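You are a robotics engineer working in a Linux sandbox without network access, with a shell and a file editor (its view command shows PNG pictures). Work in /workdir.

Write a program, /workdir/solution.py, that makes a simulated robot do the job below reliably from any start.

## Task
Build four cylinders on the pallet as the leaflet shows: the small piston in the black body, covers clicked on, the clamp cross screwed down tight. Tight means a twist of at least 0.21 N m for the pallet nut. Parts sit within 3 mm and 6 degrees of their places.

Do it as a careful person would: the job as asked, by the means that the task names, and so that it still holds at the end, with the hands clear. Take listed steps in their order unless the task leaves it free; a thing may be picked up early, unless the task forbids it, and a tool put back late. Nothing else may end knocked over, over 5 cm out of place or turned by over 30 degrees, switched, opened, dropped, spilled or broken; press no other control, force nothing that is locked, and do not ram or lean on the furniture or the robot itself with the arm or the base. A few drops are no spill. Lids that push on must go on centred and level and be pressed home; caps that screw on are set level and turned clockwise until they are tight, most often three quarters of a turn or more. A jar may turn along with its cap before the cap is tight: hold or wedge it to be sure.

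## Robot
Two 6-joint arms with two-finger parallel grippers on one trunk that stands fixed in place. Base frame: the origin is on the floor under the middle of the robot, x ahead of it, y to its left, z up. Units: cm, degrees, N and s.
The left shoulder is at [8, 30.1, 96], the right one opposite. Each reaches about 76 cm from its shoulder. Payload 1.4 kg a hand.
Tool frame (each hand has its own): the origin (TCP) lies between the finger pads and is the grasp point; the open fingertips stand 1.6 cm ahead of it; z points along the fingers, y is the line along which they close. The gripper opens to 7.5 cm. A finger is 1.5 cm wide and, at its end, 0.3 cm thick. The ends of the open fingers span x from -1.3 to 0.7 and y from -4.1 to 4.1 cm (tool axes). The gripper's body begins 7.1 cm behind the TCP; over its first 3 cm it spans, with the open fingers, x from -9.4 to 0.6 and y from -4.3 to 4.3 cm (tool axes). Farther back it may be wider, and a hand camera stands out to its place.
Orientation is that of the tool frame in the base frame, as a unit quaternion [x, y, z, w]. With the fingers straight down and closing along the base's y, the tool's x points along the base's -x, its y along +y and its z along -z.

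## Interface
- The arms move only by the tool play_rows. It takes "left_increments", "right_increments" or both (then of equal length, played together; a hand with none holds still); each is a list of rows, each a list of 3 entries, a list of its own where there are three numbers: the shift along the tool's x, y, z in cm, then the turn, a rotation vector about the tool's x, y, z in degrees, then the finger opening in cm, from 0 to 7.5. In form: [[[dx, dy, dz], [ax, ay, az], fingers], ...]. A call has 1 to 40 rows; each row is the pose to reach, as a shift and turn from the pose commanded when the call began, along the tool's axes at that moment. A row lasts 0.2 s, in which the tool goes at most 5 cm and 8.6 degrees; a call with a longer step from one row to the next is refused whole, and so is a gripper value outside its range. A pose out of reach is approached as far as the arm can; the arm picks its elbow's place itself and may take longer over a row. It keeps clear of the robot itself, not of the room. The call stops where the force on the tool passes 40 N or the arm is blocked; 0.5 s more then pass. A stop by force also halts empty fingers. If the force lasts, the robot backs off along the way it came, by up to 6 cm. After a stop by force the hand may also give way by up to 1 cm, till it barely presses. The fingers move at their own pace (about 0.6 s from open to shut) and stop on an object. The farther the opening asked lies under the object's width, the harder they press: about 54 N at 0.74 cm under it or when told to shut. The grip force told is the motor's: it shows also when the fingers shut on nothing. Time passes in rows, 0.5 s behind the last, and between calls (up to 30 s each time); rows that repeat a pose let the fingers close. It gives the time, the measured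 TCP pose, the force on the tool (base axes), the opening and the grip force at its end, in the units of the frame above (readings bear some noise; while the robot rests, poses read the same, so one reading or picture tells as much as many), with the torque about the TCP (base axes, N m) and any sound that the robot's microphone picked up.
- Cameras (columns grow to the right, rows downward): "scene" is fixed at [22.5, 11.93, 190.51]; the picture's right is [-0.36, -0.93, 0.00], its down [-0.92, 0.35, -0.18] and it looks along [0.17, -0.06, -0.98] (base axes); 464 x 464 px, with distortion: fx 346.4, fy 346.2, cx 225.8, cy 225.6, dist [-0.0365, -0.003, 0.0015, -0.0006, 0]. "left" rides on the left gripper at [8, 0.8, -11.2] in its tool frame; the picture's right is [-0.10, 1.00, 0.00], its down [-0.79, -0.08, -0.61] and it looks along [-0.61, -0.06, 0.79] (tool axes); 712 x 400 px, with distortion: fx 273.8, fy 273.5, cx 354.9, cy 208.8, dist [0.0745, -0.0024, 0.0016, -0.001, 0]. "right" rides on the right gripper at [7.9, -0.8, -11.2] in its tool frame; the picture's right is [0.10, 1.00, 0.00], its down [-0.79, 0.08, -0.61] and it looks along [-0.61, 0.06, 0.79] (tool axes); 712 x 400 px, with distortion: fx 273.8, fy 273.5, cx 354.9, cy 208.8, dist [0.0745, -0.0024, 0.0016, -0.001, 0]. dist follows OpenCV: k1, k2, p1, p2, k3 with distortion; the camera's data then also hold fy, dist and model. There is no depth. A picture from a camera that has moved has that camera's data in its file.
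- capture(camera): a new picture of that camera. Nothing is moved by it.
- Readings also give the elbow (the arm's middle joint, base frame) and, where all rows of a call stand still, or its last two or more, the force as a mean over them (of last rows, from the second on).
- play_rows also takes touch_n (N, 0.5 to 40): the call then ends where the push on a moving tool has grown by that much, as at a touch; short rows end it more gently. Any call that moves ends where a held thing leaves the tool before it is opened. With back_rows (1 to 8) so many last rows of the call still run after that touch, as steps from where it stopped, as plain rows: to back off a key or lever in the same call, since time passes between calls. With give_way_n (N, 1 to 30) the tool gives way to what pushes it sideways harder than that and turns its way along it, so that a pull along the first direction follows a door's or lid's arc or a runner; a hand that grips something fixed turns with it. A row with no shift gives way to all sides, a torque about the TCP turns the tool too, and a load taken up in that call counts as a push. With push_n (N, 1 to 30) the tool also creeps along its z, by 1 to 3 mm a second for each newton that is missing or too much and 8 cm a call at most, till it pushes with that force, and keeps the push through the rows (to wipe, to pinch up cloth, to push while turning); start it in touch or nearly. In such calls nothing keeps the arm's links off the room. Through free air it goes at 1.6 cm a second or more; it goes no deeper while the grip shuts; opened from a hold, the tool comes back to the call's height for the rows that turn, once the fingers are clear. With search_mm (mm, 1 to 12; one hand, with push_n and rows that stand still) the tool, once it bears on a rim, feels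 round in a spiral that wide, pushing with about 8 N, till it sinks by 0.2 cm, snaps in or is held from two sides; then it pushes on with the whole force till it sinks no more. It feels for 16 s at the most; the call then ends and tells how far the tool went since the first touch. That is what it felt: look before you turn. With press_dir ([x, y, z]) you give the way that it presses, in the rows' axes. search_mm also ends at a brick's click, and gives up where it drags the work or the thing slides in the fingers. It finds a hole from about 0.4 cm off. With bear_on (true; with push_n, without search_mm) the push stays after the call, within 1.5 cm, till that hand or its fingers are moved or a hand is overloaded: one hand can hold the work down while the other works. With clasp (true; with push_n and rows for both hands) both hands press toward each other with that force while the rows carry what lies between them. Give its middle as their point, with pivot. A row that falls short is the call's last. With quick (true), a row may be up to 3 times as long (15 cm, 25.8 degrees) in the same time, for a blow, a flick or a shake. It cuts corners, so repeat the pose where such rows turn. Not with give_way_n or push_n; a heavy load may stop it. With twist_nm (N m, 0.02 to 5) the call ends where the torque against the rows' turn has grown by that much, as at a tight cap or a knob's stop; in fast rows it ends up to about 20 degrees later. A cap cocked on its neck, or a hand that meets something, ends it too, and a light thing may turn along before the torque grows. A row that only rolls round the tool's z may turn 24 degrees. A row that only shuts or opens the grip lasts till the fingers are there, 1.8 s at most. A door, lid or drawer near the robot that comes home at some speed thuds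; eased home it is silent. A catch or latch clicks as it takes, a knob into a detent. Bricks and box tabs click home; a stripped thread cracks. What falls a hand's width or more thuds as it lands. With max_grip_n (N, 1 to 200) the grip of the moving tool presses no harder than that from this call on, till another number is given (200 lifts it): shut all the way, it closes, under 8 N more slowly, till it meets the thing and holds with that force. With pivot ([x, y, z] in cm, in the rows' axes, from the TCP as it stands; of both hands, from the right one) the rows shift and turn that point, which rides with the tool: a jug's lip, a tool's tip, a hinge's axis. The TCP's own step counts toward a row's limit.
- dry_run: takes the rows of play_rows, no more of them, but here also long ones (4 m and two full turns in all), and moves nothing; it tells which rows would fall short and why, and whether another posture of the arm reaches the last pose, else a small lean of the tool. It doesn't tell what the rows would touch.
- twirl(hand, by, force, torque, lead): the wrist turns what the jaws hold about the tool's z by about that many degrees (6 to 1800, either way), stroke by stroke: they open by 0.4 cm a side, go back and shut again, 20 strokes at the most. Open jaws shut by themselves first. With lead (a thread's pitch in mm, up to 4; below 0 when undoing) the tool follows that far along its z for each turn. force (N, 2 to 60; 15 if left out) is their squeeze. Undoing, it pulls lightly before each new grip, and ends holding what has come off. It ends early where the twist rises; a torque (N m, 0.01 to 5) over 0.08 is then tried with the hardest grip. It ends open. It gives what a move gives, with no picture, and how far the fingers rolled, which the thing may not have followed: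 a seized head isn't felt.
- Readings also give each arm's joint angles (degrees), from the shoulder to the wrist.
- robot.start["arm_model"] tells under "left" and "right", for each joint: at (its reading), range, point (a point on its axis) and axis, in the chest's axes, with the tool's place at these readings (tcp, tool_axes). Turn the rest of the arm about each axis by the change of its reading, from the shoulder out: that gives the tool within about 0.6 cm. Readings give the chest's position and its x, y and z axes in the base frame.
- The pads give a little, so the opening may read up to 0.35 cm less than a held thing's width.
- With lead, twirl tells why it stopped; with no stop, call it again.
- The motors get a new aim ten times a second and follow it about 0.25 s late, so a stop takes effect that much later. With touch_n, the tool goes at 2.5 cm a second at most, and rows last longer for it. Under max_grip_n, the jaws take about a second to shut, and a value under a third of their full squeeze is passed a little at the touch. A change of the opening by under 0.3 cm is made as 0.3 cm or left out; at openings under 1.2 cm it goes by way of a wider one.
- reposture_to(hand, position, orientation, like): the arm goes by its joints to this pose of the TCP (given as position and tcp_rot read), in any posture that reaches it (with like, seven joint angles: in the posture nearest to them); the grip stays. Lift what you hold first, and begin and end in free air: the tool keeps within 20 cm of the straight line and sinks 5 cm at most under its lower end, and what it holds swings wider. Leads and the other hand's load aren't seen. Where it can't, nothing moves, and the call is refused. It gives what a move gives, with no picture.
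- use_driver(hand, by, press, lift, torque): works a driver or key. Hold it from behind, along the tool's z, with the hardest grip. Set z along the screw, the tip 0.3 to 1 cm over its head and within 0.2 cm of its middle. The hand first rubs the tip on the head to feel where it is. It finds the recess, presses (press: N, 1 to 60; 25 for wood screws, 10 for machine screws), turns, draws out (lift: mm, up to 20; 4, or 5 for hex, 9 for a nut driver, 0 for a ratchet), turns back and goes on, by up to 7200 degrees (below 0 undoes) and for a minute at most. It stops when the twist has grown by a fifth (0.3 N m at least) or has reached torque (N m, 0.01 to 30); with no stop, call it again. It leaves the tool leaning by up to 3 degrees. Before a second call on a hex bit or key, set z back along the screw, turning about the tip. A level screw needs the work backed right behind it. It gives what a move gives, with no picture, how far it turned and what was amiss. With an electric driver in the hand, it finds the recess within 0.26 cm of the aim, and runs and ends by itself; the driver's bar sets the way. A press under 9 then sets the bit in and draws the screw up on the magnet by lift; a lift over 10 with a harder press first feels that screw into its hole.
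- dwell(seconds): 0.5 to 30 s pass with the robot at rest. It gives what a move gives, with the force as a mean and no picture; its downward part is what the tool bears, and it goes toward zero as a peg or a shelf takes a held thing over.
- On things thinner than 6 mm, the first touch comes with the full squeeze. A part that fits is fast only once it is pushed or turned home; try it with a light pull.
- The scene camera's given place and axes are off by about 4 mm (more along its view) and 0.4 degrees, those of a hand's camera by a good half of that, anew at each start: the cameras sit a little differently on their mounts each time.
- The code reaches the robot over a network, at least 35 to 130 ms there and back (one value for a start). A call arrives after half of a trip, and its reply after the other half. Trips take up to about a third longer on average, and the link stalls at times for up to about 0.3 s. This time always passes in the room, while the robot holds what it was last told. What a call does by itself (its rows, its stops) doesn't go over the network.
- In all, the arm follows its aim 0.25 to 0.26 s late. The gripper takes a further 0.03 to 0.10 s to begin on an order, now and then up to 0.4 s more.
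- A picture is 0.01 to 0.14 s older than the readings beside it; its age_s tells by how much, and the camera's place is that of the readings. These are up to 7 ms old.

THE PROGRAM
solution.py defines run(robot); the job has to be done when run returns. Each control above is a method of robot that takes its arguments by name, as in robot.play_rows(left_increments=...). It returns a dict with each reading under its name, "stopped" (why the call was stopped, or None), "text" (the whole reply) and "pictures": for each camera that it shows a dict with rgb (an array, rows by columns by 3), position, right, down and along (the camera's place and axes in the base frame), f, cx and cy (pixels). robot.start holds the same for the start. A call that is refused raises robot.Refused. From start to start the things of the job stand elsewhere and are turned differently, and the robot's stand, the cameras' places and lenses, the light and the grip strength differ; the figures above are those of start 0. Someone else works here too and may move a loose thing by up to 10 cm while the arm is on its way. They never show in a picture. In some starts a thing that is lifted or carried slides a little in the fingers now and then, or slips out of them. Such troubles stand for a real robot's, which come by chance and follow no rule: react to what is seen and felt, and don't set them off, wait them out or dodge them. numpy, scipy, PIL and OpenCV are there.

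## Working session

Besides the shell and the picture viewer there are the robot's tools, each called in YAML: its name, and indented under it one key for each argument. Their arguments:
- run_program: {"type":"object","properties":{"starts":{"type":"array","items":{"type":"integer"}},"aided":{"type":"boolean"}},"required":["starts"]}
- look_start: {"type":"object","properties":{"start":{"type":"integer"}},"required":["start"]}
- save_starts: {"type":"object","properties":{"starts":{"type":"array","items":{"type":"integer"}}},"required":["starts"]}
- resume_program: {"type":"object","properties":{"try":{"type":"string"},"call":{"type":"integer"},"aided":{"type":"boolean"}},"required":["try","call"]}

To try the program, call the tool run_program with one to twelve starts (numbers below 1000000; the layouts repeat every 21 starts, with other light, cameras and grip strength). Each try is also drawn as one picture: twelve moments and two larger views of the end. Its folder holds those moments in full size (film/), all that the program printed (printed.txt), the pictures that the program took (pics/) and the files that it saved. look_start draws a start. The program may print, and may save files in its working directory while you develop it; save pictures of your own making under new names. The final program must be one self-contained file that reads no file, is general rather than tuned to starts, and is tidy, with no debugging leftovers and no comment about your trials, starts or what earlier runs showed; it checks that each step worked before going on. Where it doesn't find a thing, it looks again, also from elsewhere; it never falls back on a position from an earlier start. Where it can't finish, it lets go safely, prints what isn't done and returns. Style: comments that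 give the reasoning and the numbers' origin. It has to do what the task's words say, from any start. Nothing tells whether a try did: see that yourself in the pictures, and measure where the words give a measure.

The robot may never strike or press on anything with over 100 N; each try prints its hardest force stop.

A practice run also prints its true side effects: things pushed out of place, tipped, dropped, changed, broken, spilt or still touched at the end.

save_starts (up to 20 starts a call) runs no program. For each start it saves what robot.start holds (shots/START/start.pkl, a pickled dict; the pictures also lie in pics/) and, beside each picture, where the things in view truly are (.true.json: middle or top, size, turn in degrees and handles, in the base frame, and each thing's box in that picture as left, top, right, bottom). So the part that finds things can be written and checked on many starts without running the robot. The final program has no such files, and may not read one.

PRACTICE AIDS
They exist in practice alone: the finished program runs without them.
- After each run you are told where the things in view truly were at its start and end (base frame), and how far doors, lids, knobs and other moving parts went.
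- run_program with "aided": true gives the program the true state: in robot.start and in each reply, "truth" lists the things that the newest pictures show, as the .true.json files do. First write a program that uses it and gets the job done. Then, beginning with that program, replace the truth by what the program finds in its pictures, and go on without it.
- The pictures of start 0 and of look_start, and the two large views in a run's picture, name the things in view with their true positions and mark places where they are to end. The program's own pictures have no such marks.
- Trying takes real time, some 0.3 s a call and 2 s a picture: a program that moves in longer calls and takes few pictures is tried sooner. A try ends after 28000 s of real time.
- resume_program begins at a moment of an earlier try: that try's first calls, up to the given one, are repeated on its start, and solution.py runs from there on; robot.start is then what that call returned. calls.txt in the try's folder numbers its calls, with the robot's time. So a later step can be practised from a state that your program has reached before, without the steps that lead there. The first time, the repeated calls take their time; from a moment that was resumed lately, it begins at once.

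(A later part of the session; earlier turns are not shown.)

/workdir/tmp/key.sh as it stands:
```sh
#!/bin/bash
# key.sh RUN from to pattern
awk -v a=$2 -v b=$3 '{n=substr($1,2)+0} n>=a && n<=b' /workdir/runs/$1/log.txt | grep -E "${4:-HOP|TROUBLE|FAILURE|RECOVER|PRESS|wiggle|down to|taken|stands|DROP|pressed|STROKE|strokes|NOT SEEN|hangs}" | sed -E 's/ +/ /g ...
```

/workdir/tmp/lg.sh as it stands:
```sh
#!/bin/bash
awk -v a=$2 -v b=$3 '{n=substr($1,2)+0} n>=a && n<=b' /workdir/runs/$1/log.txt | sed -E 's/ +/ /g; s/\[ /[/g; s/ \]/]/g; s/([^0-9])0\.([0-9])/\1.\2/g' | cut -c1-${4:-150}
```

run_program:
  starts: [59,60,61,62,63,64,65,66,67]
  aided: true

```text
start 59: the program ran to its end; ended at 959 s after 724 calls; force stops 0; side effects: none; picture: runs/022_start59/film.png
truly, at the start (base frame, cm): cylinder pallet middle [50.0, 37.1, 78.0], turned 118.0 degrees; cylinder body middle [35.0, 28.9, 75.6], turned -136.0 degrees; large piston middle [58.8, 13.6, 76.3], turned 51.0 degrees; return spring middle [25.9, -15.4, 74.8], turned 29.0 degrees; cylinder body middle [42.6, 22.7, 75.6], turned 174.0 degrees; small piston middle [32.4, -9.7, 76.3], turned -5.0 degrees; return spring middle [31.9, 6.0, 74.8], turned 67.0 degrees; cylinder body middle [23.6, 28.1, 75.6], turned 166.0 degrees; large piston middle [27.0, -9.5, 76.3], turned 68.0 degrees; return spring middle [43.6, -8.9, 74.8], turned 89.0 degrees; cylinder body middle [56.8, 20.9, 75.6], turned 48.0 degrees; large piston middle [36.0, -14.5, 76.3], turned -57.0 degrees; return spring middle [49.3, -8.5, 74.8], turned -151.0 degrees; clamp cross middle [42.6, -27.7, 75.1], turned 94.0 degrees; cylinder cover middle [32.1, 18.7, 74.7], turned 114.0 degrees; cylinder cover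 middle [28.0, 41.7, 74.7], turned -160.0 degrees
truly, at the end (base frame, cm): cylinder pallet middle [46.5, 7.0, 79.0], turned -90.0 degrees; cylinder body middle [43.1, 3.6, 77.4], turned -136.0 degrees; large piston middle [43.2, 3.6, 78.5], turned 40.0 degrees; cylinder body middle [50.0, 3.6, 77.4], turned 148.0 degrees; small piston middle [50.0, 3.6, 78.5], turned 21.0 degrees; cylinder body middle [43.2, 10.4, 77.4], turned -160.0 degrees; large piston middle [50.0, 10.3, 78.5], turned 103.0 degrees; cylinder body middle [50.0, 10.3, 77.4], turned 73.0 degrees; large piston middle [43.2, 10.4, 78.5], turned -30.0 degrees; clamp cross middle [46.5, 6.9, 81.1], turned 90.0 degrees; cylinder cover middle [50.0, 10.3, 79.2], turned 91.0 degrees; cylinder cover middle [50.0, 3.6, 79.2], turned 124.0 degrees; cylinder cover middle [43.2, 10.4, 79.2], turned -55.0 degrees; cylinder cover middle [43.1, 3.6, 79.2], turned 89.0 degrees; pallet nut middle [46.5, 7.0, 83.5], turned 42.0 degrees; yellow patch lead middle [29.0, 68.0, 74.3]
The four cylinders are built and clamped.
real 1631 cpu 113

start 60: the program ran to its end; ended at 929 s after 748 calls; force stops 0; side effects: none; picture: runs/022_start60/film.png
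truly, at the start (base frame, cm): cylinder pallet middle [53.3, 28.3, 78.0], turned 91.0 degrees; cylinder body middle [40.1, 22.7, 75.6], turned 18.0 degrees; large piston middle [36.9, -10.5, 76.3], turned -7.0 degrees; return spring middle [35.5, 15.3, 74.8], turned 138.0 degrees; cylinder body middle [62.0, 12.6, 75.6], turned 41.0 degrees; small piston middle [38.6, 8.4, 76.3], turned -74.0 degrees; return spring middle [48.6, -10.4, 74.8], turned -3.0 degrees; cylinder body middle [61.1, 44.9, 75.6], turned -112.0 degrees; large piston middle [48.6, -6.2, 76.3], turned 21.0 degrees; return spring middle [33.9, -4.7, 74.8], turned -106.0 degrees; cylinder body middle [34.8, 39.5, 75.6], turned -164.0 degrees; large piston middle [56.7, -9.8, 76.3], turned -116.0 degrees; return spring middle [39.5, -27.2, 74.8], turned -111.0 degrees; clamp cross middle [57.8, -25.2, 75.1], turned -19.0 degrees; cylinder cover middle [33.0, -17.0, 74.7], turned 165.0 degrees; cylinder cover middle [46.1, -23.6, 74.7], turned -38.0 degrees
truly, at the end (base frame, cm): cylinder pallet middle [51.5, 7.0, 79.0], turned -90.0 degrees; cylinder body middle [54.9, 10.3, 77.4], turned 49.0 degrees; cylinder body middle [54.8, 3.5, 77.4], turned 21.0 degrees; small piston middle [54.8, 3.6, 78.5], turned -70.0 degrees; cylinder body middle [48.1, 10.4, 77.4], turned -154.0 degrees; large piston middle [48.1, 10.4, 78.5], turned 35.0 degrees; cylinder body middle [48.0, 3.6, 77.4], turned 176.0 degrees; large piston middle [48.0, 3.6, 78.5], turned -97.0 degrees; clamp cross middle [51.5, 6.9, 81.1], turned -1.0 degrees; cylinder cover middle [54.9, 10.3, 79.2], turned -110.0 degrees; cylinder cover middle [48.1, 10.4, 79.2], turned -38.0 degrees; cylinder cover middle [54.8, 3.5,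 79.2], turned -8.0 degrees; cylinder cover middle [48.0, 3.6, 79.2], turned -34.0 degrees; pallet nut middle [51.5, 7.0, 83.5], turned 104.0 degrees; green patch lead middle [50.4, 68.0, 74.3]; green patch lead middle [58.6, 68.0, 74.3]
The four cylinders are built and clamped.
real 1669 cpu 96

start 61: the program ran to its end; ended at 1332 s after 980 calls; force stops 0; side effects: none; picture: runs/022_start61/film.png
truly, at the start (base frame, cm): cylinder pallet middle [54.7, 48.5, 78.0], turned -55.0 degrees; cylinder body middle [56.0, 28.8, 75.6], turned 4.0 degrees; large piston middle [45.7, -15.8, 76.3], turned -25.0 degrees; return spring middle [54.7, -5.3, 74.8], turned -167.0 degrees; cylinder body middle [39.9, 26.6, 75.6], turned -72.0 degrees; small piston middle [45.2, -30.1, 76.3], turned 174.0 degrees; return spring middle [39.3, 12.1, 74.8], turned 178.0 degrees; cylinder body middle [30.9, 43.1, 75.6], turned 134.0 degrees; large piston middle [65.1, -20.8, 76.3], turned 160.0 degrees; return spring middle [65.0, -16.6, 74.8], turned 71.0 degrees; cylinder body middle [32.3, 9.0, 75.6], turned -174.0 degrees; large piston middle [39.8, -15.7, 76.3], turned -142.0 degrees; return spring middle [38.6, -29.7, 74.8], turned 108.0 degrees; clamp cross middle [54.1, -13.8, 75.1], turned 92.0 degrees; cylinder cover middle [35.1, 0.7, 74.7], turned 81.0 degrees; cylinder cover middle [33.0, -8.2, 74.7], turned 46.0 degrees
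truly, at the end (base frame, cm): cylinder pallet middle [51.5, 12.0, 79.0], turned -90.0 degrees; cylinder body middle [55.0, 15.3, 77.4], turned 19.0 degrees; large piston middle [48.2, 15.4, 78.5], turned 0.0 degrees; cylinder body middle [54.9, 8.5, 77.4], turned -98.0 degrees; small piston middle [54.9, 8.5, 78.5], turned -151.0 degrees; cylinder body middle [48.2, 15.4, 77.4], turned 75.0 degrees; large piston middle [48.2, 8.6, 78.5], turned -172.0 degrees; cylinder body middle [48.1, 8.6, 77.4], turned 168.0 degrees; clamp cross middle [51.5, 12.0, 81.1], turned 90.0 degrees; cylinder cover middle [55.0, 15.3, 79.2], turned 126.0 degrees; cylinder cover middle [54.9, 8.5, 79.2], turned 76.0 degrees; cylinder cover middle [48.1, 8.6, 79.2], turned -128.0 degrees; cylinder cover middle [48.2, 15.4, 79.2], turned -104.0 degrees; pallet nut middle [51.5, 12.0, 83.5], turned 30.0 degrees; yellow patch lead middle [34.0, 73.0, 74.3]; green patch lead middle [42.2, 73.0, 74.3]
The four cylinders are built and clamped.
real 1964 cpu 154

start 62: the program ran to its end; ended at 520 s after 478 calls; force stops 0; side effects: none; picture: runs/022_start62/film.png
truly, at the start (base frame, cm): cylinder pallet middle [60.3, 42.5, 78.0], turned 80.0 degrees; cylinder body middle [34.5, 45.0, 75.6], turned 141.0 degrees; large piston middle [42.3, -20.6, 76.3], turned -133.0 degrees; return spring middle [57.5, -27.2, 74.8], turned 127.0 degrees; cylinder body middle [58.8, 25.9, 75.6], turned -147.0 degrees; small piston middle [42.6, -25.5, 76.3], turned -134.0 degrees; return spring middle [30.4, -9.7, 74.8], turned 178.0 degrees; cylinder body middle [47.4, 31.1, 75.6], turned -134.0 degrees; large piston middle [57.7, -9.5, 76.3], turned -163.0 degrees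; return spring middle [54.5, -17.0, 74.8], turned -158.0 degrees; cylinder body middle [30.5, 10.7, 75.6], turned 70.0 degrees; large piston middle [41.0, 7.8, 76.3], turned -81.0 degrees; return spring middle [56.1, -20.7, 74.8], turned -112.0 degrees; clamp cross middle [39.4, -10.6, 75.1], turned 115.0 degrees; cylinder cover middle [33.8, 0.7, 74.7], turned -77.0 degrees; cylinder cover middle [60.7, 18.6, 74.7], turned -152.0 degrees
truly, at the end (base frame, cm): cylinder pallet middle [51.5, 7.0, 79.0], turned -90.0 degrees; cylinder body middle [48.0, 3.6, 77.4], turned 118.0 degrees; large piston middle [48.0, 3.6, 78.5], turned -108.0 degrees; return spring middle [54.8, 10.5, 77.7], turned 166.0 degrees; cylinder body middle [54.9, 3.5, 77.4], turned -172.0 degrees; small piston middle [54.9, 3.5, 78.5], turned -104.0 degrees; return spring middle [54.9, 3.5, 77.7], turned -156.0 degrees; cylinder body middle [48.1, 10.3, 77.4], turned -164.0 degrees; large piston middle [48.1, 10.3, 78.5], turned -139.0 degrees; return spring middle [48.1, 10.4, 77.7], turned -148.0 degrees; cylinder body middle [54.8, 10.4, 77.4], turned 131.0 degrees; large piston middle [54.8, 10.4, 78.5], turned -66.0 degrees; return spring middle [51.7, 5.0, 76.6], turned -155.0 degrees; clamp cross middle [39.4, -10.6, 75.1], turned 115.0 degrees; cylinder cover middle [33.8, 0.7, 74.7], turned -77.0 degrees; cylinder cover middle [60.7, 18.6, 74.7], turned -152.0 degrees
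Stopped, since no spring is within reach.  Not done: the springs, the covers clicked on, the clamp cross, the nut screwed tight.
real 998 cpu 85

start 63: the program ran to its end; ended at 1199 s after 894 calls; force stops 0; side effects: cy piston1 on the floor; picture: runs/022_start63/film.png
truly, at the start (base frame, cm): cylinder pallet middle [58.7, 44.2, 78.0], turned 17.0 degrees; cylinder body middle [35.8, 37.7, 75.6], turned -153.0 degrees; large piston middle [51.9, -32.7, 76.3], turned -146.0 degrees; return spring middle [36.0, -24.6, 74.8], turned -107.0 degrees; cylinder body middle [61.1, 28.0, 75.6], turned -14.0 degrees; small piston middle [44.5, -23.7, 76.3], turned 100.0 degrees; return spring middle [64.9, -19.4, 74.8], turned -88.0 degrees; cylinder body middle [29.3, 57.8, 75.6], turned -97.0 degrees; large piston middle [46.4, -9.7, 76.3], turned -125.0 degrees; return spring middle [40.2, -27.4, 74.8], turned 115.0 degrees; cylinder body middle [44.1, 53.0, 75.6], turned -168.0 degrees; large piston middle [39.6, -18.5, 76.3], turned 65.0 degrees; return spring middle [29.2, -23.9, 74.8], turned 2.0 degrees; clamp cross middle [54.8, -15.8, 75.1], turned -177.0 degrees; cylinder cover middle [44.1, 28.6, 74.7], turned 111.0 degrees; cylinder cover middle [55.9, -0.4, 74.7], turned 9.0 degrees
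truly, at the end (base frame, cm): cylinder pallet middle [51.5, 12.0, 79.0], turned -90.0 degrees; cylinder body middle [48.1, 8.6, 77.4], turned -177.0 degrees; large piston middle [51.9, -32.7, 76.3], turned -146.0 degrees; return spring middle [36.0, -24.6, 74.8], turned -107.0 degrees; cylinder body middle [68.2, 27.7, 76.0], turned -95.0 degrees; small piston middle [36.9, -44.3, 0.8], turned 8.0 degrees; return spring middle [64.9, -19.4, 74.8], turned -88.0 degrees; cylinder body middle [48.1, 15.3, 77.4], turned -166.0 degrees; large piston middle [58.5, 14.7, 76.0], turned -96.0 degrees; return spring middle [40.2, -27.4, 74.8], turned 115.0 degrees; cylinder body middle [54.8, 8.5, 77.4], turned 136.0 degrees; large piston middle [54.9, 15.3, 78.1], turned 131.0 degrees; clamp cross middle [54.8, -15.8, 75.1], turned -177.0 degrees; cylinder cover middle [44.1, 28.6, 74.7], turned 111.0 degrees; cylinder cover middle [55.9, -0.4, 74.7], turned 9.0 degrees; cylinder cover middle [32.3, 25.9, 74.7], turned -43.0 degrees
Stopped, since no small piston is to be seen.  Not done: the pistons, the springs, the covers clicked on, the clamp cross, the nut screwed tight.
real 1785 cpu 352

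start 64: the program ran to its end; ended at 305 s after 260 calls; force stops 0; side effects: none; picture: runs/022_start64/film.png
truly, at the start (base frame, cm): cylinder pallet middle [56.9, 26.0, 78.0], turned 94.0 degrees; cylinder body middle [44.6, 35.3, 75.6], turned 94.0 degrees; large piston middle [42.3, -32.3, 76.3], turned -118.0 degrees; return spring middle [33.7, -32.3, 74.8], turned 137.0 degrees; cylinder body middle [43.4, 22.6, 75.6], turned 54.0 degrees; small piston middle [41.3, 14.1, 76.3], turned 121.0 degrees; return spring middle [46.9, -0.9, 74.8], turned 4.0 degrees; cylinder body middle [62.5, 38.6, 75.6], turned 81.0 degrees; large piston middle [52.2, -42.8, 76.3], turned -156.0 degrees; return spring middle [39.6, -27.8, 74.8], turned 13.0 degrees; cylinder body middle [68.3, 4.4, 75.6], turned -68.0 degrees; large piston middle [44.3, -41.1, 76.3], turned -149.0 degrees; return spring middle [38.2, -35.4, 74.8], turned -87.0 degrees; clamp cross middle [62.0, -24.1, 75.1], turned -141.0 degrees; cylinder cover middle [49.8, 41.8, 74.7], turned 107.0 degrees; cylinder cover middle [43.0, -7.4, 74.7], turned -166.0 degrees
truly, at the end (base frame, cm): cylinder pallet middle [56.5, 2.0, 79.0], turned -90.0 degrees; cylinder body middle [53.1, -1.5, 77.4], turned 84.0 degrees; large piston middle [42.3, -32.3, 76.3], turned -118.0 degrees; return spring middle [33.7, -32.3, 74.8], turned 137.0 degrees; cylinder body middle [59.9, -1.4, 77.4], turned 74.0 degrees; small piston middle [49.5, -7.0, 75.6], turned 112.0 degrees; return spring middle [46.9, -0.9, 74.8], turned 4.0 degrees; cylinder body middle [53.2, 5.4, 77.4], turned 47.0 degrees; large piston middle [59.9, 5.4, 78.5], turned -101.0 degrees; return spring middle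 [39.6, -27.8, 74.8], turned 13.0 degrees; cylinder body middle [59.9, 5.4, 77.4], turned -105.0 degrees; large piston middle [44.3, -41.1, 76.3], turned -149.0 degrees; return spring middle [38.2, -35.4, 74.8], turned -87.0 degrees; clamp cross middle [62.0, -24.1, 75.1], turned -141.0 degrees; cylinder cover middle [49.8, 41.8, 74.7], turned 107.0 degrees; cylinder cover middle [43.0, -7.4, 74.7], turned -166.0 degrees
Stopped, since no small piston is within reach.  Not done: the pistons, the springs, the covers clicked on, the clamp cross, the nut screwed tight.
real 634 cpu 40

start 65: the program ran to its end; ended at 522 s after 519 calls; force stops 1, the hardest at 40 N; side effects: none; picture: runs/022_start65/film.png
truly, at the start (base frame, cm): cylinder pallet middle [69.1, 33.3, 78.0], turned -127.0 degrees; cylinder body middle [43.2, 20.2, 75.6], turned -144.0 degrees; large piston middle [57.0, 10.3, 76.3], turned 115.0 degrees; return spring middle [37.9, -35.3, 74.8], turned 71.0 degrees; cylinder body middle [50.1, 15.5, 75.6], turned 178.0 degrees; small piston middle [52.0, -41.9, 76.3], turned 39.0 degrees; return spring middle [44.4, -39.7, 74.8], turned 51.0 degrees; cylinder body middle [41.0, 29.8, 75.6], turned -64.0 degrees; large piston middle [40.2, -28.3, 76.3], turned -42.0 degrees; return spring middle [60.7, -37.6, 74.8], turned 150.0 degrees; cylinder body middle [36.2, 38.0, 75.6], turned -64.0 degrees; large piston middle [36.3, -43.2, 76.3], turned -120.0 degrees; return spring middle [72.9, -35.6, 74.8], turned 137.0 degrees; clamp cross middle [59.3, -23.6, 75.1], turned 100.0 degrees; cylinder cover middle [42.0, -6.1, 74.7], turned 91.0 degrees; cylinder cover middle [63.8, 18.7, 74.7], turned -95.0 degrees
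truly, at the end (base frame, cm): cylinder pallet middle [56.5, -3.0, 79.0], turned -90.0 degrees; cylinder body middle [59.9, 0.4, 77.4], turned 166.0 degrees; large piston middle [53.0, 0.3, 78.5], turned 97.0 degrees; return spring middle [35.9, -24.2, 74.8], turned 60.0 degrees; cylinder body middle [59.8, -6.4, 77.4], turned -154.0 degrees; small piston middle [59.8, -6.4, 78.5], turned 79.0 degrees; return spring middle [59.8, 0.3, 77.7], turned 77.0 degrees; cylinder body middle [53.0, 0.4, 77.4], turned -100.0 degrees; large piston middle [53.1, -6.4, 78.5], turned -22.0 degrees; return spring middle [59.8, -6.4, 77.7], turned -177.0 degrees; cylinder body middle [53.1, -6.4, 77.4], turned -92.0 degrees; large piston middle [59.9, 0.4, 78.5], turned -60.0 degrees; return spring middle [52.9, 0.3, 77.7], turned 178.0 degrees; clamp cross middle [59.3, -23.6, 75.1], turned 100.0 degrees; cylinder cover middle [42.0, -6.1, 74.7], turned 91.0 degrees; cylinder cover middle [63.8, 18.7, 74.7], turned -95.0 degrees
Stopped, since cannot unpack non-iterable NoneType object.  Not done: the springs, the covers clicked on, the clamp cross, the nut screwed tight.
real 1018 cpu 63

start 66: the program ran to its end; ended at 1711 s after 1223 calls; force stops 0; side effects: none; picture: runs/022_start66/film.png
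truly, at the start (base frame, cm): cylinder pallet middle [49.6, 34.1, 78.0], turned -9.0 degrees; cylinder body middle [60.1, 12.2, 75.6], turned -116.0 degrees; large piston middle [47.1, -28.7, 76.3], turned 154.0 degrees; return spring middle [61.0, 0.8, 74.8], turned -91.0 degrees; cylinder body middle [29.0, -12.3, 75.6], turned -146.0 degrees; small piston middle [30.1, -1.4, 76.3], turned 165.0 degrees; return spring middle [41.4, -28.2, 74.8], turned -150.0 degrees; cylinder body middle [32.6, 15.9, 75.6], turned 112.0 degrees; large piston middle [32.6, -20.7, 76.3], turned 96.0 degrees; return spring middle [37.4, 1.8, 74.8], turned 152.0 degrees; cylinder body middle [31.2, 8.2, 75.6], turned 74.0 degrees; large piston middle [37.5, 7.3, 76.3], turned -46.0 degrees; return spring middle [24.8, -18.7, 74.8], turned 63.0 degrees; clamp cross middle [44.5, -17.7, 75.1], turned -113.0 degrees; cylinder cover middle [22.9, 1.0, 74.7], turned 106.0 degrees; cylinder cover middle [33.7, 34.1, 74.7], turned -118.0 degrees
truly, at the end (base frame, cm): cylinder pallet middle [46.5, 2.0, 79.0], turned -90.0 degrees; cylinder body middle [43.0, -1.4, 77.4], turned -95.0 degrees; large piston middle [47.1, -28.7, 76.3], turned 154.0 degrees; return spring middle [61.0, 0.8, 74.8], turned -91.0 degrees; cylinder body middle [49.8, -1.4, 77.4], turned -121.0 degrees; return spring middle [41.4, -28.2, 74.8], turned -150.0 degrees; cylinder body middle [43.0, 5.4, 77.4], turned 107.0 degrees; large piston middle [32.6, -20.7, 76.3], turned 96.0 degrees; return spring middle [37.4, 1.8, 74.8], turned 152.0 degrees; large piston middle [37.5, 7.3, 76.3], turned -46.0 degrees; return spring middle [24.8, -18.7, 74.8], turned 63.0 degrees; clamp cross middle [44.5, -17.7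, 75.1], turned -113.0 degrees; cylinder cover middle [33.7, 34.1, 74.7], turned -118.0 degrees; cylinder cover middle [59.1, -9.7, 74.7], turned 15.0 degrees; cylinder cover middle [32.9, -35.0, 74.7], turned 68.0 degrees; pallet nut middle [60.8, -25.4, 75.3], turned -95.0 degrees
Stopped, since the small piston doesn't stay in its place.  Not done: the pistons, the springs, the covers clicked on, the clamp cross, the nut screwed tight.
real 2258 cpu 457

start 67: the program ran to its end; ended at 565 s after 449 calls; force stops 0; side effects: none; picture: runs/022_start67/film.png
truly, at the start (base frame, cm): cylinder pallet middle [60.0, 34.8, 78.0], turned 105.0 degrees; cylinder body middle [61.7, 53.5, 75.6], turned 37.0 degrees; large piston middle [71.9, -19.1, 76.3], turned -19.0 degrees; return spring middle [36.9, 23.5, 74.8], turned 81.0 degrees; cylinder body middle [39.5, 44.6, 75.6], turned -10.0 degrees; small piston middle [47.6, -6.1, 76.3], turned 97.0 degrees; return spring middle [39.8, -8.6, 74.8], turned -121.0 degrees; cylinder body middle [46.3, 36.1, 75.6], turned -79.0 degrees; large piston middle [38.7, 5.5, 76.3], turned -28.0 degrees; return spring middle [45.5, -20.3, 74.8], turned -109.0 degrees; cylinder body middle [50.3, 51.4, 75.6], turned 64.0 degrees; large piston middle [34.2, -8.7, 76.3], turned -50.0 degrees; return spring middle [54.7, -29.4, 74.8], turned -83.0 degrees; clamp cross middle [61.6, -6.7, 75.1], turned -115.0 degrees; cylinder cover middle [41.2, 16.5, 74.7], turned -50.0 degrees; cylinder cover middle [35.8, 35.8, 74.7], turned -121.0 degrees
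truly, at the end (base frame, cm): cylinder pallet middle [56.5, 12.0, 79.0], turned -90.0 degrees; cylinder body middle [53.1, 8.6, 77.4], turned 7.0 degrees; large piston middle [53.0, 15.4, 78.5], turned 16.0 degrees; return spring middle [59.9, 15.3, 77.7], turned 67.0 degrees; cylinder body middle [59.9, 8.6, 77.4], turned -75.0 degrees; small piston middle [59.9, 8.6, 78.5], turned 117.0 degrees; return spring middle [75.1, -1.5, 74.8], turned -75.0 degrees; cylinder body middle [53.0, 15.4, 77.4], turned -114.0 degrees; large piston middle [53.1, 8.6, 78.5], turned 24.0 degrees; return spring middle [59.9, 8.5, 77.7], turned -105.0 degrees; cylinder body middle [59.9, 15.4, 77.4], turned 54.0 degrees; large piston middle [60.0, 15.4, 78.5], turned -10.0 degrees; return spring middle [53.0, 8.6, 77.7], turned -42.0 degrees; clamp cross middle [61.6, -6.7, 75.1], turned -115.0 degrees; cylinder cover middle [41.2, 16.5, 74.7], turned -50.0 degrees; cylinder cover middle [35.8, 35.8, 74.7], turned -121.0 degrees
Stopped, since no spring is within reach.  Not done: the springs, the covers clicked on, the clamp cross, the nut screwed tight.
real 1009 cpu 109
```

```bash
cd /workdir && for s in 59 60 61 62 64 65 67; do echo "== $s"; tmp/key.sh 022_start$s 0 2000 "FORCED|FAILURE|DROPPED|FALLEN|RECOVER|NOT SEEN|TROUBLE|Pinch" 125 | head -24; done; grep -A14 TROUBLE runs/022_start65/log.txt | cut -c1-150 | tail -12
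```

```text
== 59
[274 280] FORCED DROP large piston 14 16 0
[278 286] DROPPED large piston [43.61 4.21 81.74]
[278 286] FAILURE the large piston left the fingers
[280 288] FALLEN? large piston [43.44 4.09 78.18] lean 1
[286 301] FALLEN large piston [43.62 3.95 76.21] lean 1
[399 435] FORCED DROP cover 4 12 0
[400 437] DROPPED cover [32.73 19.46 82.69]
[400 437] FAILURE the cover left the fingers
[404 441] FALLEN? cover [32.8 19.56 75.87] lean 159
[410 452] FALLEN cover [33.06 19.33 73.98] lean 0
[575 670] FORCED DROP nut 8 15 0
[579 676] DROPPED nut [47.94 -.63 86.89]
[579 676] FAILURE the nut left the fingers
[581 677] FALLEN? nut [46.23 -9.88 73.5] lean 0
[587 688] FALLEN nut [45.99 -9.96 73.99] lean 2
== 60
[566 594] FORCED DROP clamp cross 12 17 0
[570 600] DROPPED clamp cross [51.8 5.26 86.82]
[570 600] FAILURE the clamp cross left the fingers
[572 602] FALLEN? clamp cross [53.19 -4.5 74.98] lean 12
[578 612] FALLEN clamp cross [53.13 -4.48 75.04] lean 12
== 61
[209 243] RECOVER something is under the pallet
[221 263] RECOVER something is under the pallet
[233 283] RECOVER something is under the pallet
[235 285] FAILURE the pallet doesn't go in
[239 290] FALLEN? pallet [56.64 48.42 74.03] lean 0
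[245 300] FALLEN pallet [56.63 48.47 74.07] lean 0
[313 389] FALLEN? silver body [31.24 43.59 74.32] lean 17
[397 491] FORCED DROP large piston 7 20 30
[402 498] DROPPED large piston [44.25 -13.18 88.55]
[402 498] FAILURE the large piston left the fingers
[406 505] FALLEN? large piston [44.76 -12.52 75.41] lean 96
[415 518] FALLEN large piston [44.76 -12.5 75.43] lean 102
[415 518] HOP large piston [44.76 -12.5] left cost 10.4 tilt 50 yaw -50 Pinch lean 102 to 2 [30.76 21.79 74.01] False
[808 1012] FORCED DROP clamp cross 5 15 0
[812 1018] DROPPED clamp cross [55.18 -5.96 86.15]
[812 1018] FAILURE the clamp cross left the fingers
[814 1020] FALLEN? clamp cross [53.69 -14.07 73.97] lean 0
[820 1029] FALLEN clamp cross [53.65 -14.12 73.97] lean 0
== 62
[344 323] FALLEN? large piston [47.75 3.37 76.2] lean 0
[353 337] FALLEN large piston [47.74 3.39 76.2] lean 0
[437 444] FORCED DROP spring 14 19 45
[442 452] DROPPED spring [50.87 6.41 88.03]
[442 452] FAILURE the spring left the fingers
[445 458] FALLEN? spring [50.47 5.46 77.21] lean 3
[451 472] FALLEN spring [51.48 4.79 75.83] lean 0
[475 512] FAILURE no spring is within reach
[475 512] TROUBLE no spring is within reach 
== 64
[242 272] FORCED DROP small piston 15 18 45
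[247 281] DROPPED small piston [47.62 -7.75 81.49]
[247 281] FAILURE the small piston left the fingers
[251 285] FALLEN? small piston [47.97 -7.64 74.25] lean 30
[257 296] FALLEN small piston [47.58 -7.79 74.85] lean 70
[257 296] FAILURE no small piston is within reach
[257 296] TROUBLE no small piston is within reach 
== 65
[328 346] FORCED DROP spring 10 20 45
[333 354] DROPPED spring [56.79 -25.17 81.98]
[333 354] FAILURE the spring left the fingers
[350 363] FALLEN? spring [53.65 -8.68 79.96] lean 90
[362 376] FALLEN spring [55.01 -5.84 76.12] lean 90
[516 515] TROUBLE cannot unpack non-iterable NoneType object Traceback (most recent call last):
== 67
[253 269] FORCED DROP large piston 5 10 0
[257 274] DROPPED large piston [51.6 8.33 82.32]
[257 274] FAILURE the large piston left the fingers
[259 276] FALLEN? large piston [38.65 7.96 75.29] lean 100
[265 290] FALLEN large piston [38.63 7.95 75.35] lean 101
[265 290] HOP large piston [38.63 7.95] left cost 10.3 tilt 50 yaw -25 Pinch lean 101 to 6 [33.97 26.97 74.1] False
[344 391] FORCED DROP spring 12 20 30
[349 399] DROPPED spring [53.34 2.85 87.78]
[349 399] FAILURE the spring left the fingers
[351 401] FALLEN? spring [56.07 12.27 80.25] lean 3
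[357 414] FALLEN? spring [49.43 6.38 75.59] lean 86
[363 434] FALLEN? spring [51.17 15.59 79.98] lean 5
[369 452] FALLEN spring [53.04 9.75 76.77] lean 90
[442 544] FALLEN? spring [55.73 11.46 79.19] lean 1
[448 555] FAILURE no spring is within reach
[448 555] TROUBLE no spring is within reach 
    ~~~~~~~~~^^
  File "solution.py", line 2511, in build
    self.fill([Seat(SPRING, body, middle, BORE_FLOOR + HEAD_TOP, rod_top, BODY_TOP) for body in bodies])
    ~~~~~~~~~^^^^^^^^^^^^^^^^^^^^^^^^^^^^^^^^^^^^^^^^^^^^^^^^^^^^^^^^^^^^^^^^^^^^^^^^^^^^^^^^^^^^^^^^^^^
  File "solution.py", line 2502, in fill
    self.bring(seat)
    ~~~~~~~~~~^^^^^^
  File "solution.py", line 2636, in _b
    self.resumed = 0; _dump(self); return _bring(self, seat)
                                          ~~~~~~^^^^^^^^^^^^
  File "solution.py", line 2463, in bring
    if thing.placed and self.seated(thing, seat, snaps):
```

```bash
cd /workdir && for s in 63 66; do echo "== $s"; tmp/key.sh 022_start$s 0 2000 "FORCED|FAILURE|DROPPED|FALLEN|RECOVER|NOT SEEN|TROUBLE|HOP|stands" 125 | head -48; done
```

```text
== 63
[43 32] HOP pallet [59.31 43.95] left cost .5 tilt 25 yaw 50 Grip lean 0 to 0 [51.67 11.78 75.] True
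[69 63] stands pallet [-.01 -.01 -0.] lean .1
[69 63] HOP red body [44.85 52.96] left cost .3 tilt 20 yaw 30 Grip lean 0 to 0 [55.14 15.13 75.8] True
[92 88] stands red body [.03 -0. .03] lean .8
[92 88] HOP black body [61.55 27.74] left cost .4 tilt 20 yaw -5 Grip lean 0 to 0 [55.04 8.36 75.8] True
[102 99] DROPPED black body [60.2 22.74 80.35]
[102 99] FAILURE the black body left the fingers
[106 104] FALLEN? black body [54.36 16.14 77.7] lean 32
[112 115] FALLEN black body [55.21 15.16 75.82] lean 1
[112 115] HOP black body [55.21 15.16] left cost 1.9 tilt 20 yaw 10 Grip lean 1 to 0 [55.03 8.35 75.8] True
[116 129] HOP black body [55.18 15.15] left cost 2.0 tilt 20 yaw 25 Grip lean 0 to 0 [55.03 8.35 75.8] True
[145 162] stands black body [-.08 -.02 .05] lean .7
[145 162] HOP silver body [30.12 58.01] left cost .0 tilt 25 yaw 50 Grip lean 0 to 0 [48.38 15.31 75.8] True
[166 187] stands silver body [-.07 -0. .05] lean .4
[166 187] HOP red body [36.37 37.7] left cost .4 tilt 30 yaw 15 Grip lean 0 to 0 [48.26 8.5 75.8] True
[189 213] stands red body [.03 .01 .04] lean 1.1
[189 213] HOP large piston [46.3 -9.79] left cost .1 tilt 25 yaw -45 Grip lean 0 to 0 [55.23 15.16 76.2] True
[204 228] FORCED DROP large piston 12 14 0
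[208 234] DROPPED large piston [55. 15.11 81.58]
[208 234] FAILURE the large piston left the fingers
[216 255] FALLEN? large piston [52.73 16.09 81.] lean 125
[222 267] FALLEN? large piston [54.98 15.05 76.11] lean 1
[228 289] FALLEN? large piston [54.98 15.05 76.11] lean 1
[236 321] FALLEN? large piston [51.29 9.64 77.52] lean 30
[242 334] FALLEN large piston [55.42 8.74 78.52] lean 119
[242 334] HOP large piston [39.36 -18.45] left cost .5 tilt 30 yaw -45 Grip lean 0 to 0 [55.23 15.16 76.2] True
[276 386] stands large piston [-.71 .57 -.25] lean .8
[276 386] HOP large piston [54.53 15.73] left cost .0 tilt 20 yaw 15 Grip lean 1 to 0 [55.24 15.16 76.2] True
[298 408] stands large piston [-.24 -.03 -.17] lean .4
[298 408] HOP small piston [44.19 -23.77] right cost .0 tilt 20 yaw 10 Grip lean 0 to 0 [44. -30. 74.] False
[322 434] HOP small piston [44.09 -30.03] right cost .0 tilt 20 yaw 0 Grip lean 0 to 0 [41. -33. 74.] False
[343 452] HOP small piston [41. -32.98] right cost .0 tilt 20 yaw -5 Grip lean 0 to 0 [34. -35. 74.] False
[363 473] HOP small piston [33.99 -35.05] right cost .0 tilt 20 yaw -10 Grip lean 0 to 0 [41. -33. 74.] False
[381 492] HOP small piston [41.02 -32.92] right cost .0 tilt 20 yaw -5 Grip lean 0 to 0 [34. -35. 74.] False
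[400 512] HOP small piston [33.93 -35.03] right cost .0 tilt 20 yaw -10 Grip lean 0 to 0 [41. -33. 74.] False
[418 532] HOP small piston [41. -32.98] right cost .0 tilt 20 yaw -5 Grip lean 0 to 0 [32. -37. 74.] False
[434 550] HOP small piston [32.03 -37.02] right cost .0 tilt 20 yaw -15 Grip lean 0 to 0 [36. -30. 74.] False
[446 562] FORCED DROP small piston 8 11 45
[451 569] DROPPED small piston [41.59 -30.11 85.08]
[451 569] FAILURE the small piston left the fingers
[453 572] FALLEN? small piston [38.82 -30.03 75.05] lean 97
[459 583] FALLEN small piston [38.83 -29.99 75.02] lean 99
[459 583] HOP small piston [38.83 -29.99] right cost 10.2 tilt 50 yaw -5 Pinch lean 99 to 4 [31.8 -27.8 74.03] False
[480 611] HOP small piston [31.72 -27.8] right cost .0 tilt 20 yaw 5 Grip lean 0 to 0 [43. -30. 74.] False
[496 631] HOP small piston [43.07 -29.95] right cost .0 tilt 20 yaw 0 Grip lean 0 to 0 [37. -30. 74.] False
[518 653] HOP small piston [36.97 -29.96] right cost .0 tilt 20 yaw 0 Grip lean 0 to 0 [43. -30. 74.] False
[534 671] HOP small piston [42.98 -29.91] right cost .0 tilt 20 yaw 0 Grip lean 0 to 0 [35. -30. 74.] False
[553 692] HOP small piston [35.04 -29.92] right cost .0 tilt 20 yaw 0 Grip lean 0 to 0 [43. -30. 74.] False
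== 66
[43 35] HOP pallet [49.88 34.25] left cost .2 tilt 20 yaw 25 Grip lean 0 to 0 [47.01 2.1 75.] True
[74 70] stands pallet [.01 -.01 0.] lean .1
[74 70] HOP black body [29.66 -12.32] left cost .1 tilt 20 yaw -60 Grip lean 0 to 0 [50.46 -1.3 75.8] True
[105 102] stands black body [-.01 -.01 .02] lean .6
[105 102] HOP red body [31.62 8.18] left cost .5 tilt 15 yaw -40 Grip lean 0 to 0 [50.41 5.53 75.8] True
[127 126] stands red body [-.04 -.03 .08] lean .8
[127 126] HOP red body [60.59 12.4] left cost .5 tilt 30 yaw -20 Grip lean 0 to 0 [43.63 -1.3 75.8] True
[147 148] stands red body [.03 -.03 -0.] lean 1.1
[147 148] HOP silver body [33.03 15.91] left cost .0 tilt 20 yaw -30 Grip lean 0 to 0 [43.59 5.49 75.8] True
[168 170] stands silver body [-.08 -0. -.3] lean .3
[168 170] HOP small piston [30.67 -1.47] right cost .0 tilt 20 yaw 50 Grip lean 0 to 0 [50.47 -1.33 76.2] True
[183 188] FORCED DROP small piston 14 16 0
[187 195] DROPPED small piston [50.27 -1.46 81.8]
[187 195] FAILURE the small piston left the fingers
[190 197] FALLEN? small piston [54.35 -.19 75.38] lean 27
[202 219] FALLEN? small piston [52.2 -3.11 79.8] lean 79
[212 239] FALLEN? small piston [58.49 1.32 76.1] lean 114
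[227 268] FALLEN? small piston [57.27 -3.79 74.09] lean 15
[233 278] FALLEN? small piston [50.41 -1.45 76.19] lean 1
[239 290] FALLEN? small piston [50.41 -1.45 76.19] lean 1
[250 317] FALLEN? small piston [74.66 -4.83 74.54] lean 55
[261 342] FALLEN? small piston [54.58 -7.48 74.06] lean 29
[270 364] FALLEN? small piston [57.52 -1.14 76.31] lean 116
[278 379] FALLEN? small piston [76.45 -8.32 74.76] lean 60
[287 398] FALLEN? small piston [29.57 62.08 76.81] lean 123
[309 435] FALLEN? small piston [77.45 11.2 76.74] lean 120
[322 461] FALLEN? small piston [75.05 -5.52 76.35] lean 119
[332 478] FALLEN? small piston [60.99 -26.17 74.69] lean 54
[365 531] FALLEN? small piston [85.85 15.45 75.16] lean 86
[393 580] FALLEN? small piston [25.97 71.43 76.64] lean 116
[399 591] FALLEN? small piston [30.59 72.37 75.25] lean 70
[442 668] FALLEN? small piston [55.24 .36 74.29] lean 27
[451 689] FALLEN? small piston [58.34 -7.39 75.26] lean 75
[460 710] FALLEN? small piston [55.88 1.05 74.85] lean 97
[473 738] FALLEN? small piston [51.55 -2.11 80.12] lean 79
[479 750] FALLEN? small piston [51.12 -1.56 77.34] lean 58
[492 782] FALLEN? small piston [57.81 -2.82 74.1] lean 29
[525 850] FALLEN? small piston [85.62 11.84 75.57] lean 60
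[538 876] FALLEN? small piston [77.2 -5.4 76.05] lean 119
[548 893] FALLEN? small piston [58.56 -25.05 76.56] lean 121
[565 922] FALLEN? small piston [26.43 70.9 74.98] lean 79
[577 944] HOP small piston [27.11 61.66] left cost .0 tilt 25 yaw 85 Grip lean 0 to 0 [50.43 -1.31 76.2] True
[588 956] FALLEN? small piston [55.42 -4.81 74.41] lean 16
[605 987] FALLEN? small piston [54.34 -.16 74.8] lean 23
[618 1009] FALLEN? small piston [30.86 73.13 75.02] lean 99
[633 1024] FALLEN? small piston [26.8 72.9 75.26] lean 89
[647 1041] FALLEN? small piston [38.68 74.79 74.92] lean 95
[662 1062] FALLEN? small piston [29.23 72.83 76.93] lean 124
```

```bash
cd /workdir && grep -A40 TROUBLE runs/022_start65/log.txt | grep -v '\^\^\|~~' | cut -c1-150 | tail -9; grep -n "force on the tool\|passed" runs/022_start65/log.txt | cut -c1-260 | head -3; tmp/key.sh 022_start65 362 520 "HOP|stands|FAIL|taken|NOT|spring " 130 | grep -v look; echo; tmp/key.sh 022_start61 0 240 "HOP|hold|down to|RECOVER|FAIL|THREAD|taken|m4" 140 | sed -n 1,50p
```

```text
  File "solution.py", line 2306, in seated
    if attempt == 3 or not seat.holds(at) or not self.press(thing, (12, 16, 20, 24, 28) if kind is COVER else (4 + 3 * attempt,)):
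  File "solution.py", line 2243, in press
    opening, top = thing.kind.press
TypeError: cannot unpack non-iterable NoneType object

[517 517]     r 1 rows [51.67 -0.44 84.39] lag [ 1.65  0.27 -0.06] F [ 0.   0.4 -0.9] T [-0.01 -0.04  0.02] w 3.16  ['stops so far: 1, the hardest at 
[518 518]     r 3 rows [51.81 -0.49 87.09] lag [ 1.44  0.19 -0.06] F [-0.6 -0.2 -1.8] T [ 0.   -0.02  0.02] w 3.16  ['stops so far: 1, the hardest at 
[519 522]     r 15 rows [ 32.32 -42.78  98.94] lag [ 0.88  0.09 -1.84] F [ 1.6 -1.2 -0.4] T [-0.01  0.03 -0.04] w 3.16  ['stops so far: 1, the hardest
484:[333 354]     r 1 rows [ 57.42 -25.09  83.8 ] lag [0. 0. 0.] F [-3.8 -0.3 -2.2] T [ 0.01  0.   -0.01] w 0.0  ['stops so far: 1, the hardest at 40 N', 'stopped in row 1 (right hand): the force on the tool passed its limit at 40 N (the readings are from afte
[362 376] FALLEN spring [55.01 -5.84 76.12] lean 90
[362 376] HOP spring [43.4 -39.71] right cost .6 tilt 35 yaw 15 Grip lean 0 to 0 [59.46 .18 78.98] True
[377 397] taken spring width 1.44 off [-.13 -.13 1.17]
[419 427] spring .9032258064516128 6.2
[419 427] stands spring [-.18 .07 0.] lean .0
[419 427] HOP spring [59.72 -37.96] right cost .2 tilt 30 yaw -10 Grip lean 0 to 0 [59.27 -6.65 78.98] True
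[434 442] taken spring width 1.52 off [-.24 .09 1.28]
[473 471] spring .8055555555555555 16.2
[473 471] stands spring [-.19 -.02 0.] lean .0
[473 471] HOP spring [72.01 -36.07] right cost 2.0 tilt 45 yaw -5 Grip lean 0 to 0 [52.58 .23 78.98] True
[494 487] taken spring width 1.44 off [-.08 -0. 1.08]
[516 515] spring .6666666666666667 7.1
[516 515] stands spring [-.25 -.12 0.] lean .0

[40 34] HOP pallet [56.04 48.17] left cost .0 tilt 20 yaw 15 Grip lean 0 to 0 [52.09 11.72 75.] True
[49 52] taken pallet width 1.54 off [.14 .02 .77]
[52 53] hold share .89/760 surprise .2 loose [.01 0. .02 .13 -.08 .13] used [.01 .01 .02 .13 -.08 .13]
[61 64] m4 [.27 -.04 .65]
[73 72] m4 [.03 .07 .66]
[74 74] down to 1.90 [.05 .09 1.43]
[76 79] down to 1.90 [-.01 -0. 1.43]
[80 85] down to 1.90 [-.01 -.15 1.55]
[89 93] m4 [.22 -.09 .65]
[104 103] m4 [.09 -.03 .63]
[105 104] down to 1.90 [.09 -.01 1.4]
[107 110] down to 1.90 [.07 -.03 1.42]
[111 116] down to 1.90 [.1 -.03 1.48]
[120 124] m4 [.02 -.02 .67]
[121 125] down to 1.90 [-0. -.02 1.45]
[123 130] down to 1.90 [.09 -.07 1.45]
[127 137] down to 1.90 [.12 -.05 1.48]
[136 145] m4 [.16 .08 .72]
[145 152] m4 [.02 -.01 .64]
[146 153] down to 1.90 [-.01 .01 1.41]
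[148 158] down to 1.90 [.01 -.03 1.41]
[152 165] down to 1.90 [.11 .16 1.46]
[161 172] m4 [-.09 -.06 .65]
[162 174] down to 1.90 [-.08 -.06 1.44]
[164 179] down to 1.90 [.01 -.06 1.4]
[168 185] down to 1.90 [.01 -.1 1.45]
[176 193] m4 [.28 -.13 .63]
[183 200] m4 [.23 -.09 .61]
[190 207] m4 [-.32 .05 .59]
[191 209] down to 1.90 [-.29 .08 1.36]
[193 214] down to 1.90 [-.16 -0. 1.01]
[196 220] down to 1.90 [-.15 -.09 1.03]
[204 232] down to 0 [.89 .15 1.01]
[206 238] down to 0 [.85 .12 .91]
[209 243] down to 0 [.78 .22 .87]
[209 243] RECOVER something is under the pallet
[216 252] down to 0 [.65 .25 .89]
[218 258] down to 0 [.64 .24 .87]
[221 263] down to 0 [.64 .29 .89]
[221 263] RECOVER something is under the pallet
[228 272] down to 0 [.6 .17 .87]
[230 277] down to 0 [.5 .25 .87]
[233 283] down to 0 [.53 .25 .88]
[233 283] RECOVER something is under the pallet
[235 285] FAILURE the pallet doesn't go in
```

```bash
cd /workdir && tmp/lg.sh 022_start61 48 62 210; ls runs/022_start61/look | sed -n 13,24p | tr '\n' ' '
```

```text
[48 51] l 1 rows [55.9 48.07 77.72] lag [-.12 .16 -.2] F [4.8 1.4 -.3] T [-.05 .02 -.03] w 3.44 
[49 52] l 1 rows [55.93 48.11 77.67] lag [-.15 .11 -.15] F [1.2 -.1 .9] T [.14 .17 .03] w 1.54 
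[49 52] taken pallet width 1.54 off [.14 .02 .77]
[50 53] l 2 rows [55.59 48.02 77.85] lag [.23 .26 .81] F [-.7 -.6 -2.4] T [.06 -.12 -.02] w 1.54 
[52 53] drift .12673422694206238
[52 53] hold share .89/760 surprise .2 loose [.01 0. .02 .13 -.08 .13] used [.01 .01 .02 .13 -.08 .13]
[52 53] look shift [0. 0. 0.] [-0. 0. 0.] *pallet:.89/760
[52 53] looked for ['silver body'] new []
[53 57] l 17 rows [51.78 11.66 81.99] lag [.64 -.05 .83] F [.1 .6 -2.1] T [-.03 .04 -.02] w 1.54 
[55 57] drift .36628809571266174
[55 57] look shift [-.16 -.02 .04] [-.03 .05 -.07] *pallet:.42/756 basepl:.98/87 cover:.96/48 nut:.90/28 spring:.73/15 clampc:.91/153 largep:1.00/10 redbod:.94/39 largep:.94/33 spring:.75/10
[55 57] looked for ['silver body'] new []
[56 60] l 2 rows [51.72 11.83 81.42] lag [.84 -.09 .92] F [-.3 -.1 -2.7] T [-.03 .01 .04] w 1.54 
[57 60] l 1 rows [51.71 11.83 81.12] lag [1.06 -.13 .87] F [-1.5 .4 -2.6] T [-.01 .04 .04] w 1.54 
[59 60] drift .5652367472648621
[59 60] look shift [-.02 -.05 -.01] [.05 .03 -.04] *pallet:.40/760 basepl:.95/95 cover:.86/56 nut:.69/35 spring:.68/15 clampc:.92/150 largep:1.00/7 redbod:.95/40 largep:.92/33 spring:.73/10
[59 60] looked for ['silver body'] new []
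[60 62] l 1 rows [52.21 11.76 81.08] lag [.76 -.11 .51] F [1.1 -.8 -.5] T [.04 .09 -.01] w 1.54 
[61 64] l 2 rows [52.19 11.75 81.04] lag [.57 -.09 -.03] F [-4.1 2.5 .2] T [.07 -.04 -.1] w 1.54 
[61 64] m4 [.27 -.04 .65]
[62 65] l 2 rows [51.83 11.93 81.16] lag [.78 -.24 1.43] F [2.8 -1.3 -2.9] T [-.05 0. -.01] w 1.54 
0102.jpg 0109.jpg 0114.jpg 0118.jpg 0125.jpg 0130.jpg 0134.jpg 0139.jpg 0143.jpg 0150.jpg 0155.jpg 0159.jpg 
```

```bash
cd /workdir && python - <<'E'
import cv2,numpy as np
a=[cv2.imread('/workdir/runs/022_start61/look/%04d.jpg'%n) for n in (52,55)]
cv2.imwrite('tmp/a.png',cv2.resize(np.vstack(a),None,fx=.7,fy=.7,interpolation=cv2.INTER_AREA))
E
cat dev.py | head -70; cat tmp/dump.py
```

```text
import json,glob,pickle,cv2
import numpy as np
from scipy.spatial.transform import Rotation as Rot
def load(i): return pickle.load(open(f'/workdir/shots/{i}/start.pkl','rb'))
def truth(i): return json.load(open(f'/workdir/shots/{i}/pics/000_scene.true.json'))['things']
def KD(p): return np.array([[p['f'],0,p['cx']],[0,p['fy'],p['cy']],[0,0,1.]]),np.array(p['dist'],float)
def camR(p): return np.array([p['right'],p['down'],p['along']],float).T
def proj(p,X):
    K,D=KD(p); Xc=(np.atleast_2d(X)-np.array(p['position']))@camR(p)
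    return cv2.projectPoints(Xc.astype(float),np.zeros(3),np.zeros(3),K,D)[0][:,0]
def ray(p,uv):
    K,D=KD(p); n=cv2.undistortPoints(np.array(uv,float).reshape(-1,1,2),K,D)[:,0]
    return np.c_[n,np.ones(len(n))]@camR(p).T
def onz(p,uv,z):
    d=ray(p,uv); o=np.array(p['position']); return o+d*((z-o[2])/d[:,2])[:,None]
def topview(p,z=74,x0=15,x1=100,y0=-60,y1=75,s=6):
    xs=np.arange(x1,x0,-1/s); ys=np.arange(y1,y0,-1/s)
    X,Y=np.meshgrid(xs,ys,indexing='ij')
    uv=proj(p,np.c_[X.ravel(),Y.ravel(),np.full(X.size,z)]).reshape(*X.shape,2).astype(np.float32)
    return cv2.remap(p['rgb'],uv[...,0],uv[...,1],cv2.INTER_CUBIC)
def pics(run):
    L=pickle.load(open(glob.glob(f'/workdir/runs/{run:03d}_*')[0]+'/log.pkl','rb'))
    return {e[1]:e[3] for e in L if e[0]=='pic'},L
def montage(ims,cols=2,name='/workdir/tmp/a.png',labels=None,flip=True,scale=1):
    ims=[np.ascontiguousarray(i[::-1,::-1] if flip else i) for i in ims]
    if scale!=1: ims=[cv2.resize(i,None,fx=scale,fy=scale,interpolation=cv2.INTER_CUBIC) for i in ims]
    H=max(i.shape[0] for i in ims); W=max(i.shape[1] for i in ims)
    ims=[np.pad(i,((0,H-i.shape[0]),(0,W-i.shape[1]),(0,0))) for i in ims]
    if labels:
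        for i,l in zip(ims,labels): cv2.putText(i,str(l),(4,16),0,0.55,(255,255,0),1,cv2.LINE_AA)
    while len(ims)%cols: ims.append(np.zeros_like(ims[0]))
    cv2.imwrite(name,np.vstack([np.hstack(ims[i:i+cols]) for i in range(0,len(ims),cols)])[:,:,::-1])
def circ(c,r,n=48):
    a=np.linspace(0,2*np.pi,n,endpoint=False); return np.array(c)+np.c_[r*np.cos(a),r*np.sin(a),0*a]
def overlay(p,T):
    im=p['rgb'].copy()
    for t in T:
        c=t['centre']; 
        if ((np.array(c)-p['position'])@p['along'])<3: continue
        if t['name'] in('cylinder pallet','clamp cross'):
            a=np.radians(t['yaw']);R=np.array([[np.cos(a),-np.sin(a)],[np.sin(a),np.cos(a)]])
            X=np.c_[np.array([[1,1],[1,-1],[-1,-1],[-1,1]])*np.array(t['size'][:2])/2@R.T+c[:2],np.full(4,74.)]
            cv2.polylines(im,[(proj(p,X)*16).astype(np.int32)],True,(0,255,0),1,cv2.LINE_AA,4)
        else:
            for z in t['foot_top_z']:
                uv=proj(p,circ([c[0],c[1],z],t['size'][0]/2))
                if abs(uv).max()<2000: cv2.polylines(im,[(uv*16).astype(np.int32)],True,(0,255,0),1,cv2.LINE_AA,4)
    return im
def src(ns=None,upto=99):
    ns={} if ns is None else ns
    for f in sorted(glob.glob('/workdir/src/s*.py')):
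        if int(f.split('/')[-1][1:3])<=upto: exec(compile(open(f).read(),f,'exec'),ns)
    return ns
def drawfit(fit,im=None,s=1,pic=None):
    e=fit.edges; pic=pic or e.picture
    im=(255*(pic.raw/255.)**0.75).astype(np.uint8) if im is None else im
    if s!=1 and im.shape[0]==pic.raw.shape[0]: im=cv2.resize(im,None,fx=s,fy=s,interpolation=cv2.INTER_CUBIC)
    if e is None: return im
    st=np.array(fit.poses)[e.owner]; X=np.einsum('kij,kj->ki',st[:,:3,:3],e.own)+st[:,:3,3]
    for uv,f,c in zip(pic.project(X),fit.found,e.change):
        col=((0,255,0) if c else (0,255,255)) if f else ((255,0,255) if c else (255,255,255))
        cv2.circle(im,tuple(np.rint(((uv+0.5)*s-0.5)*8).astype(int)),int(max(4,2.5*s)),col,-1,cv2.LINE_AA,3)
    return im
def pics2(run,start):
    L=pickle.load(open(f'/workdir/runs/{run:03d}_start{start}/log.pkl','rb'))
    return {e[1]:e[3] for e in L if e[0]=='pic'},L
class Replay:
    replay=True
    class Refused(Exception): pass
    class End(BaseException): pass
# dump.py RUN sol.py : replays, stores the world before and after each look
import sys,os,pickle,copy; sys.path.insert(0,'/workdir')
import dev,numpy as np
run,sol=sys.argv[1:3]
os.makedirs('/workdir/tmp/ds/'+run,exist_ok=True); os.chdir('/workdir/tmp/ds/'+run)
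src=open(sol).read().replace("cv2.imwrite('look/","0 and cv2.imwrite('look/")
S={}; exec(compile(src,sol,'exec'),S)
out=[]
def snap(w):
    ix=lambda t: w.things.index(t) if t in w.things else None
    return copy.deepcopy(dict(things=[{**vars(t),'kind':t.kind.name} for t in w.things],doubt=w.doubt.astype(np.float64),
      eyes=[dict(mount=e.mount,given_mount=e.given_mount,gain=e.gain,opening=e.opening,hold=e.hold,taken=e.taken,load=ix(e.load),values=e.errors.values,posture=e.errors.posture) for e in w.eyes]))
ov=S['World'].open_view; ln=S['World'].learn; cur={}
def open_view(self,eye,data,rd):
    cur.clear(); cur.update(n=S['_R'][0].n,eye=self.eyes.index(eye),before=snap(self),read=rd); return ov(self,eye,data,rd)
def learn(self,view,scatter=None):
    ln(self,view,scatter); a=snap(self); del a['doubt']
    out.append({**cur,'after':a,'tool':view.camera()@np.linalg.inv(view.eye.mount),'scatter':{self.things.index(t):v for t,v in (scatter or {}).items() if t in self.things},
       'shares':{self.things.index(t):(view.shares[t],view.counts[t]) for t in view.shares if t in self.things}})
S['World'].open_view,S['World'].learn=open_view,learn
r=dev.Replay('/workdir/runs/'+run)
try: S['run'](r)
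except r.End: pass
pickle.dump(out,open('looks.pkl','wb')); print(run,len(out))
```

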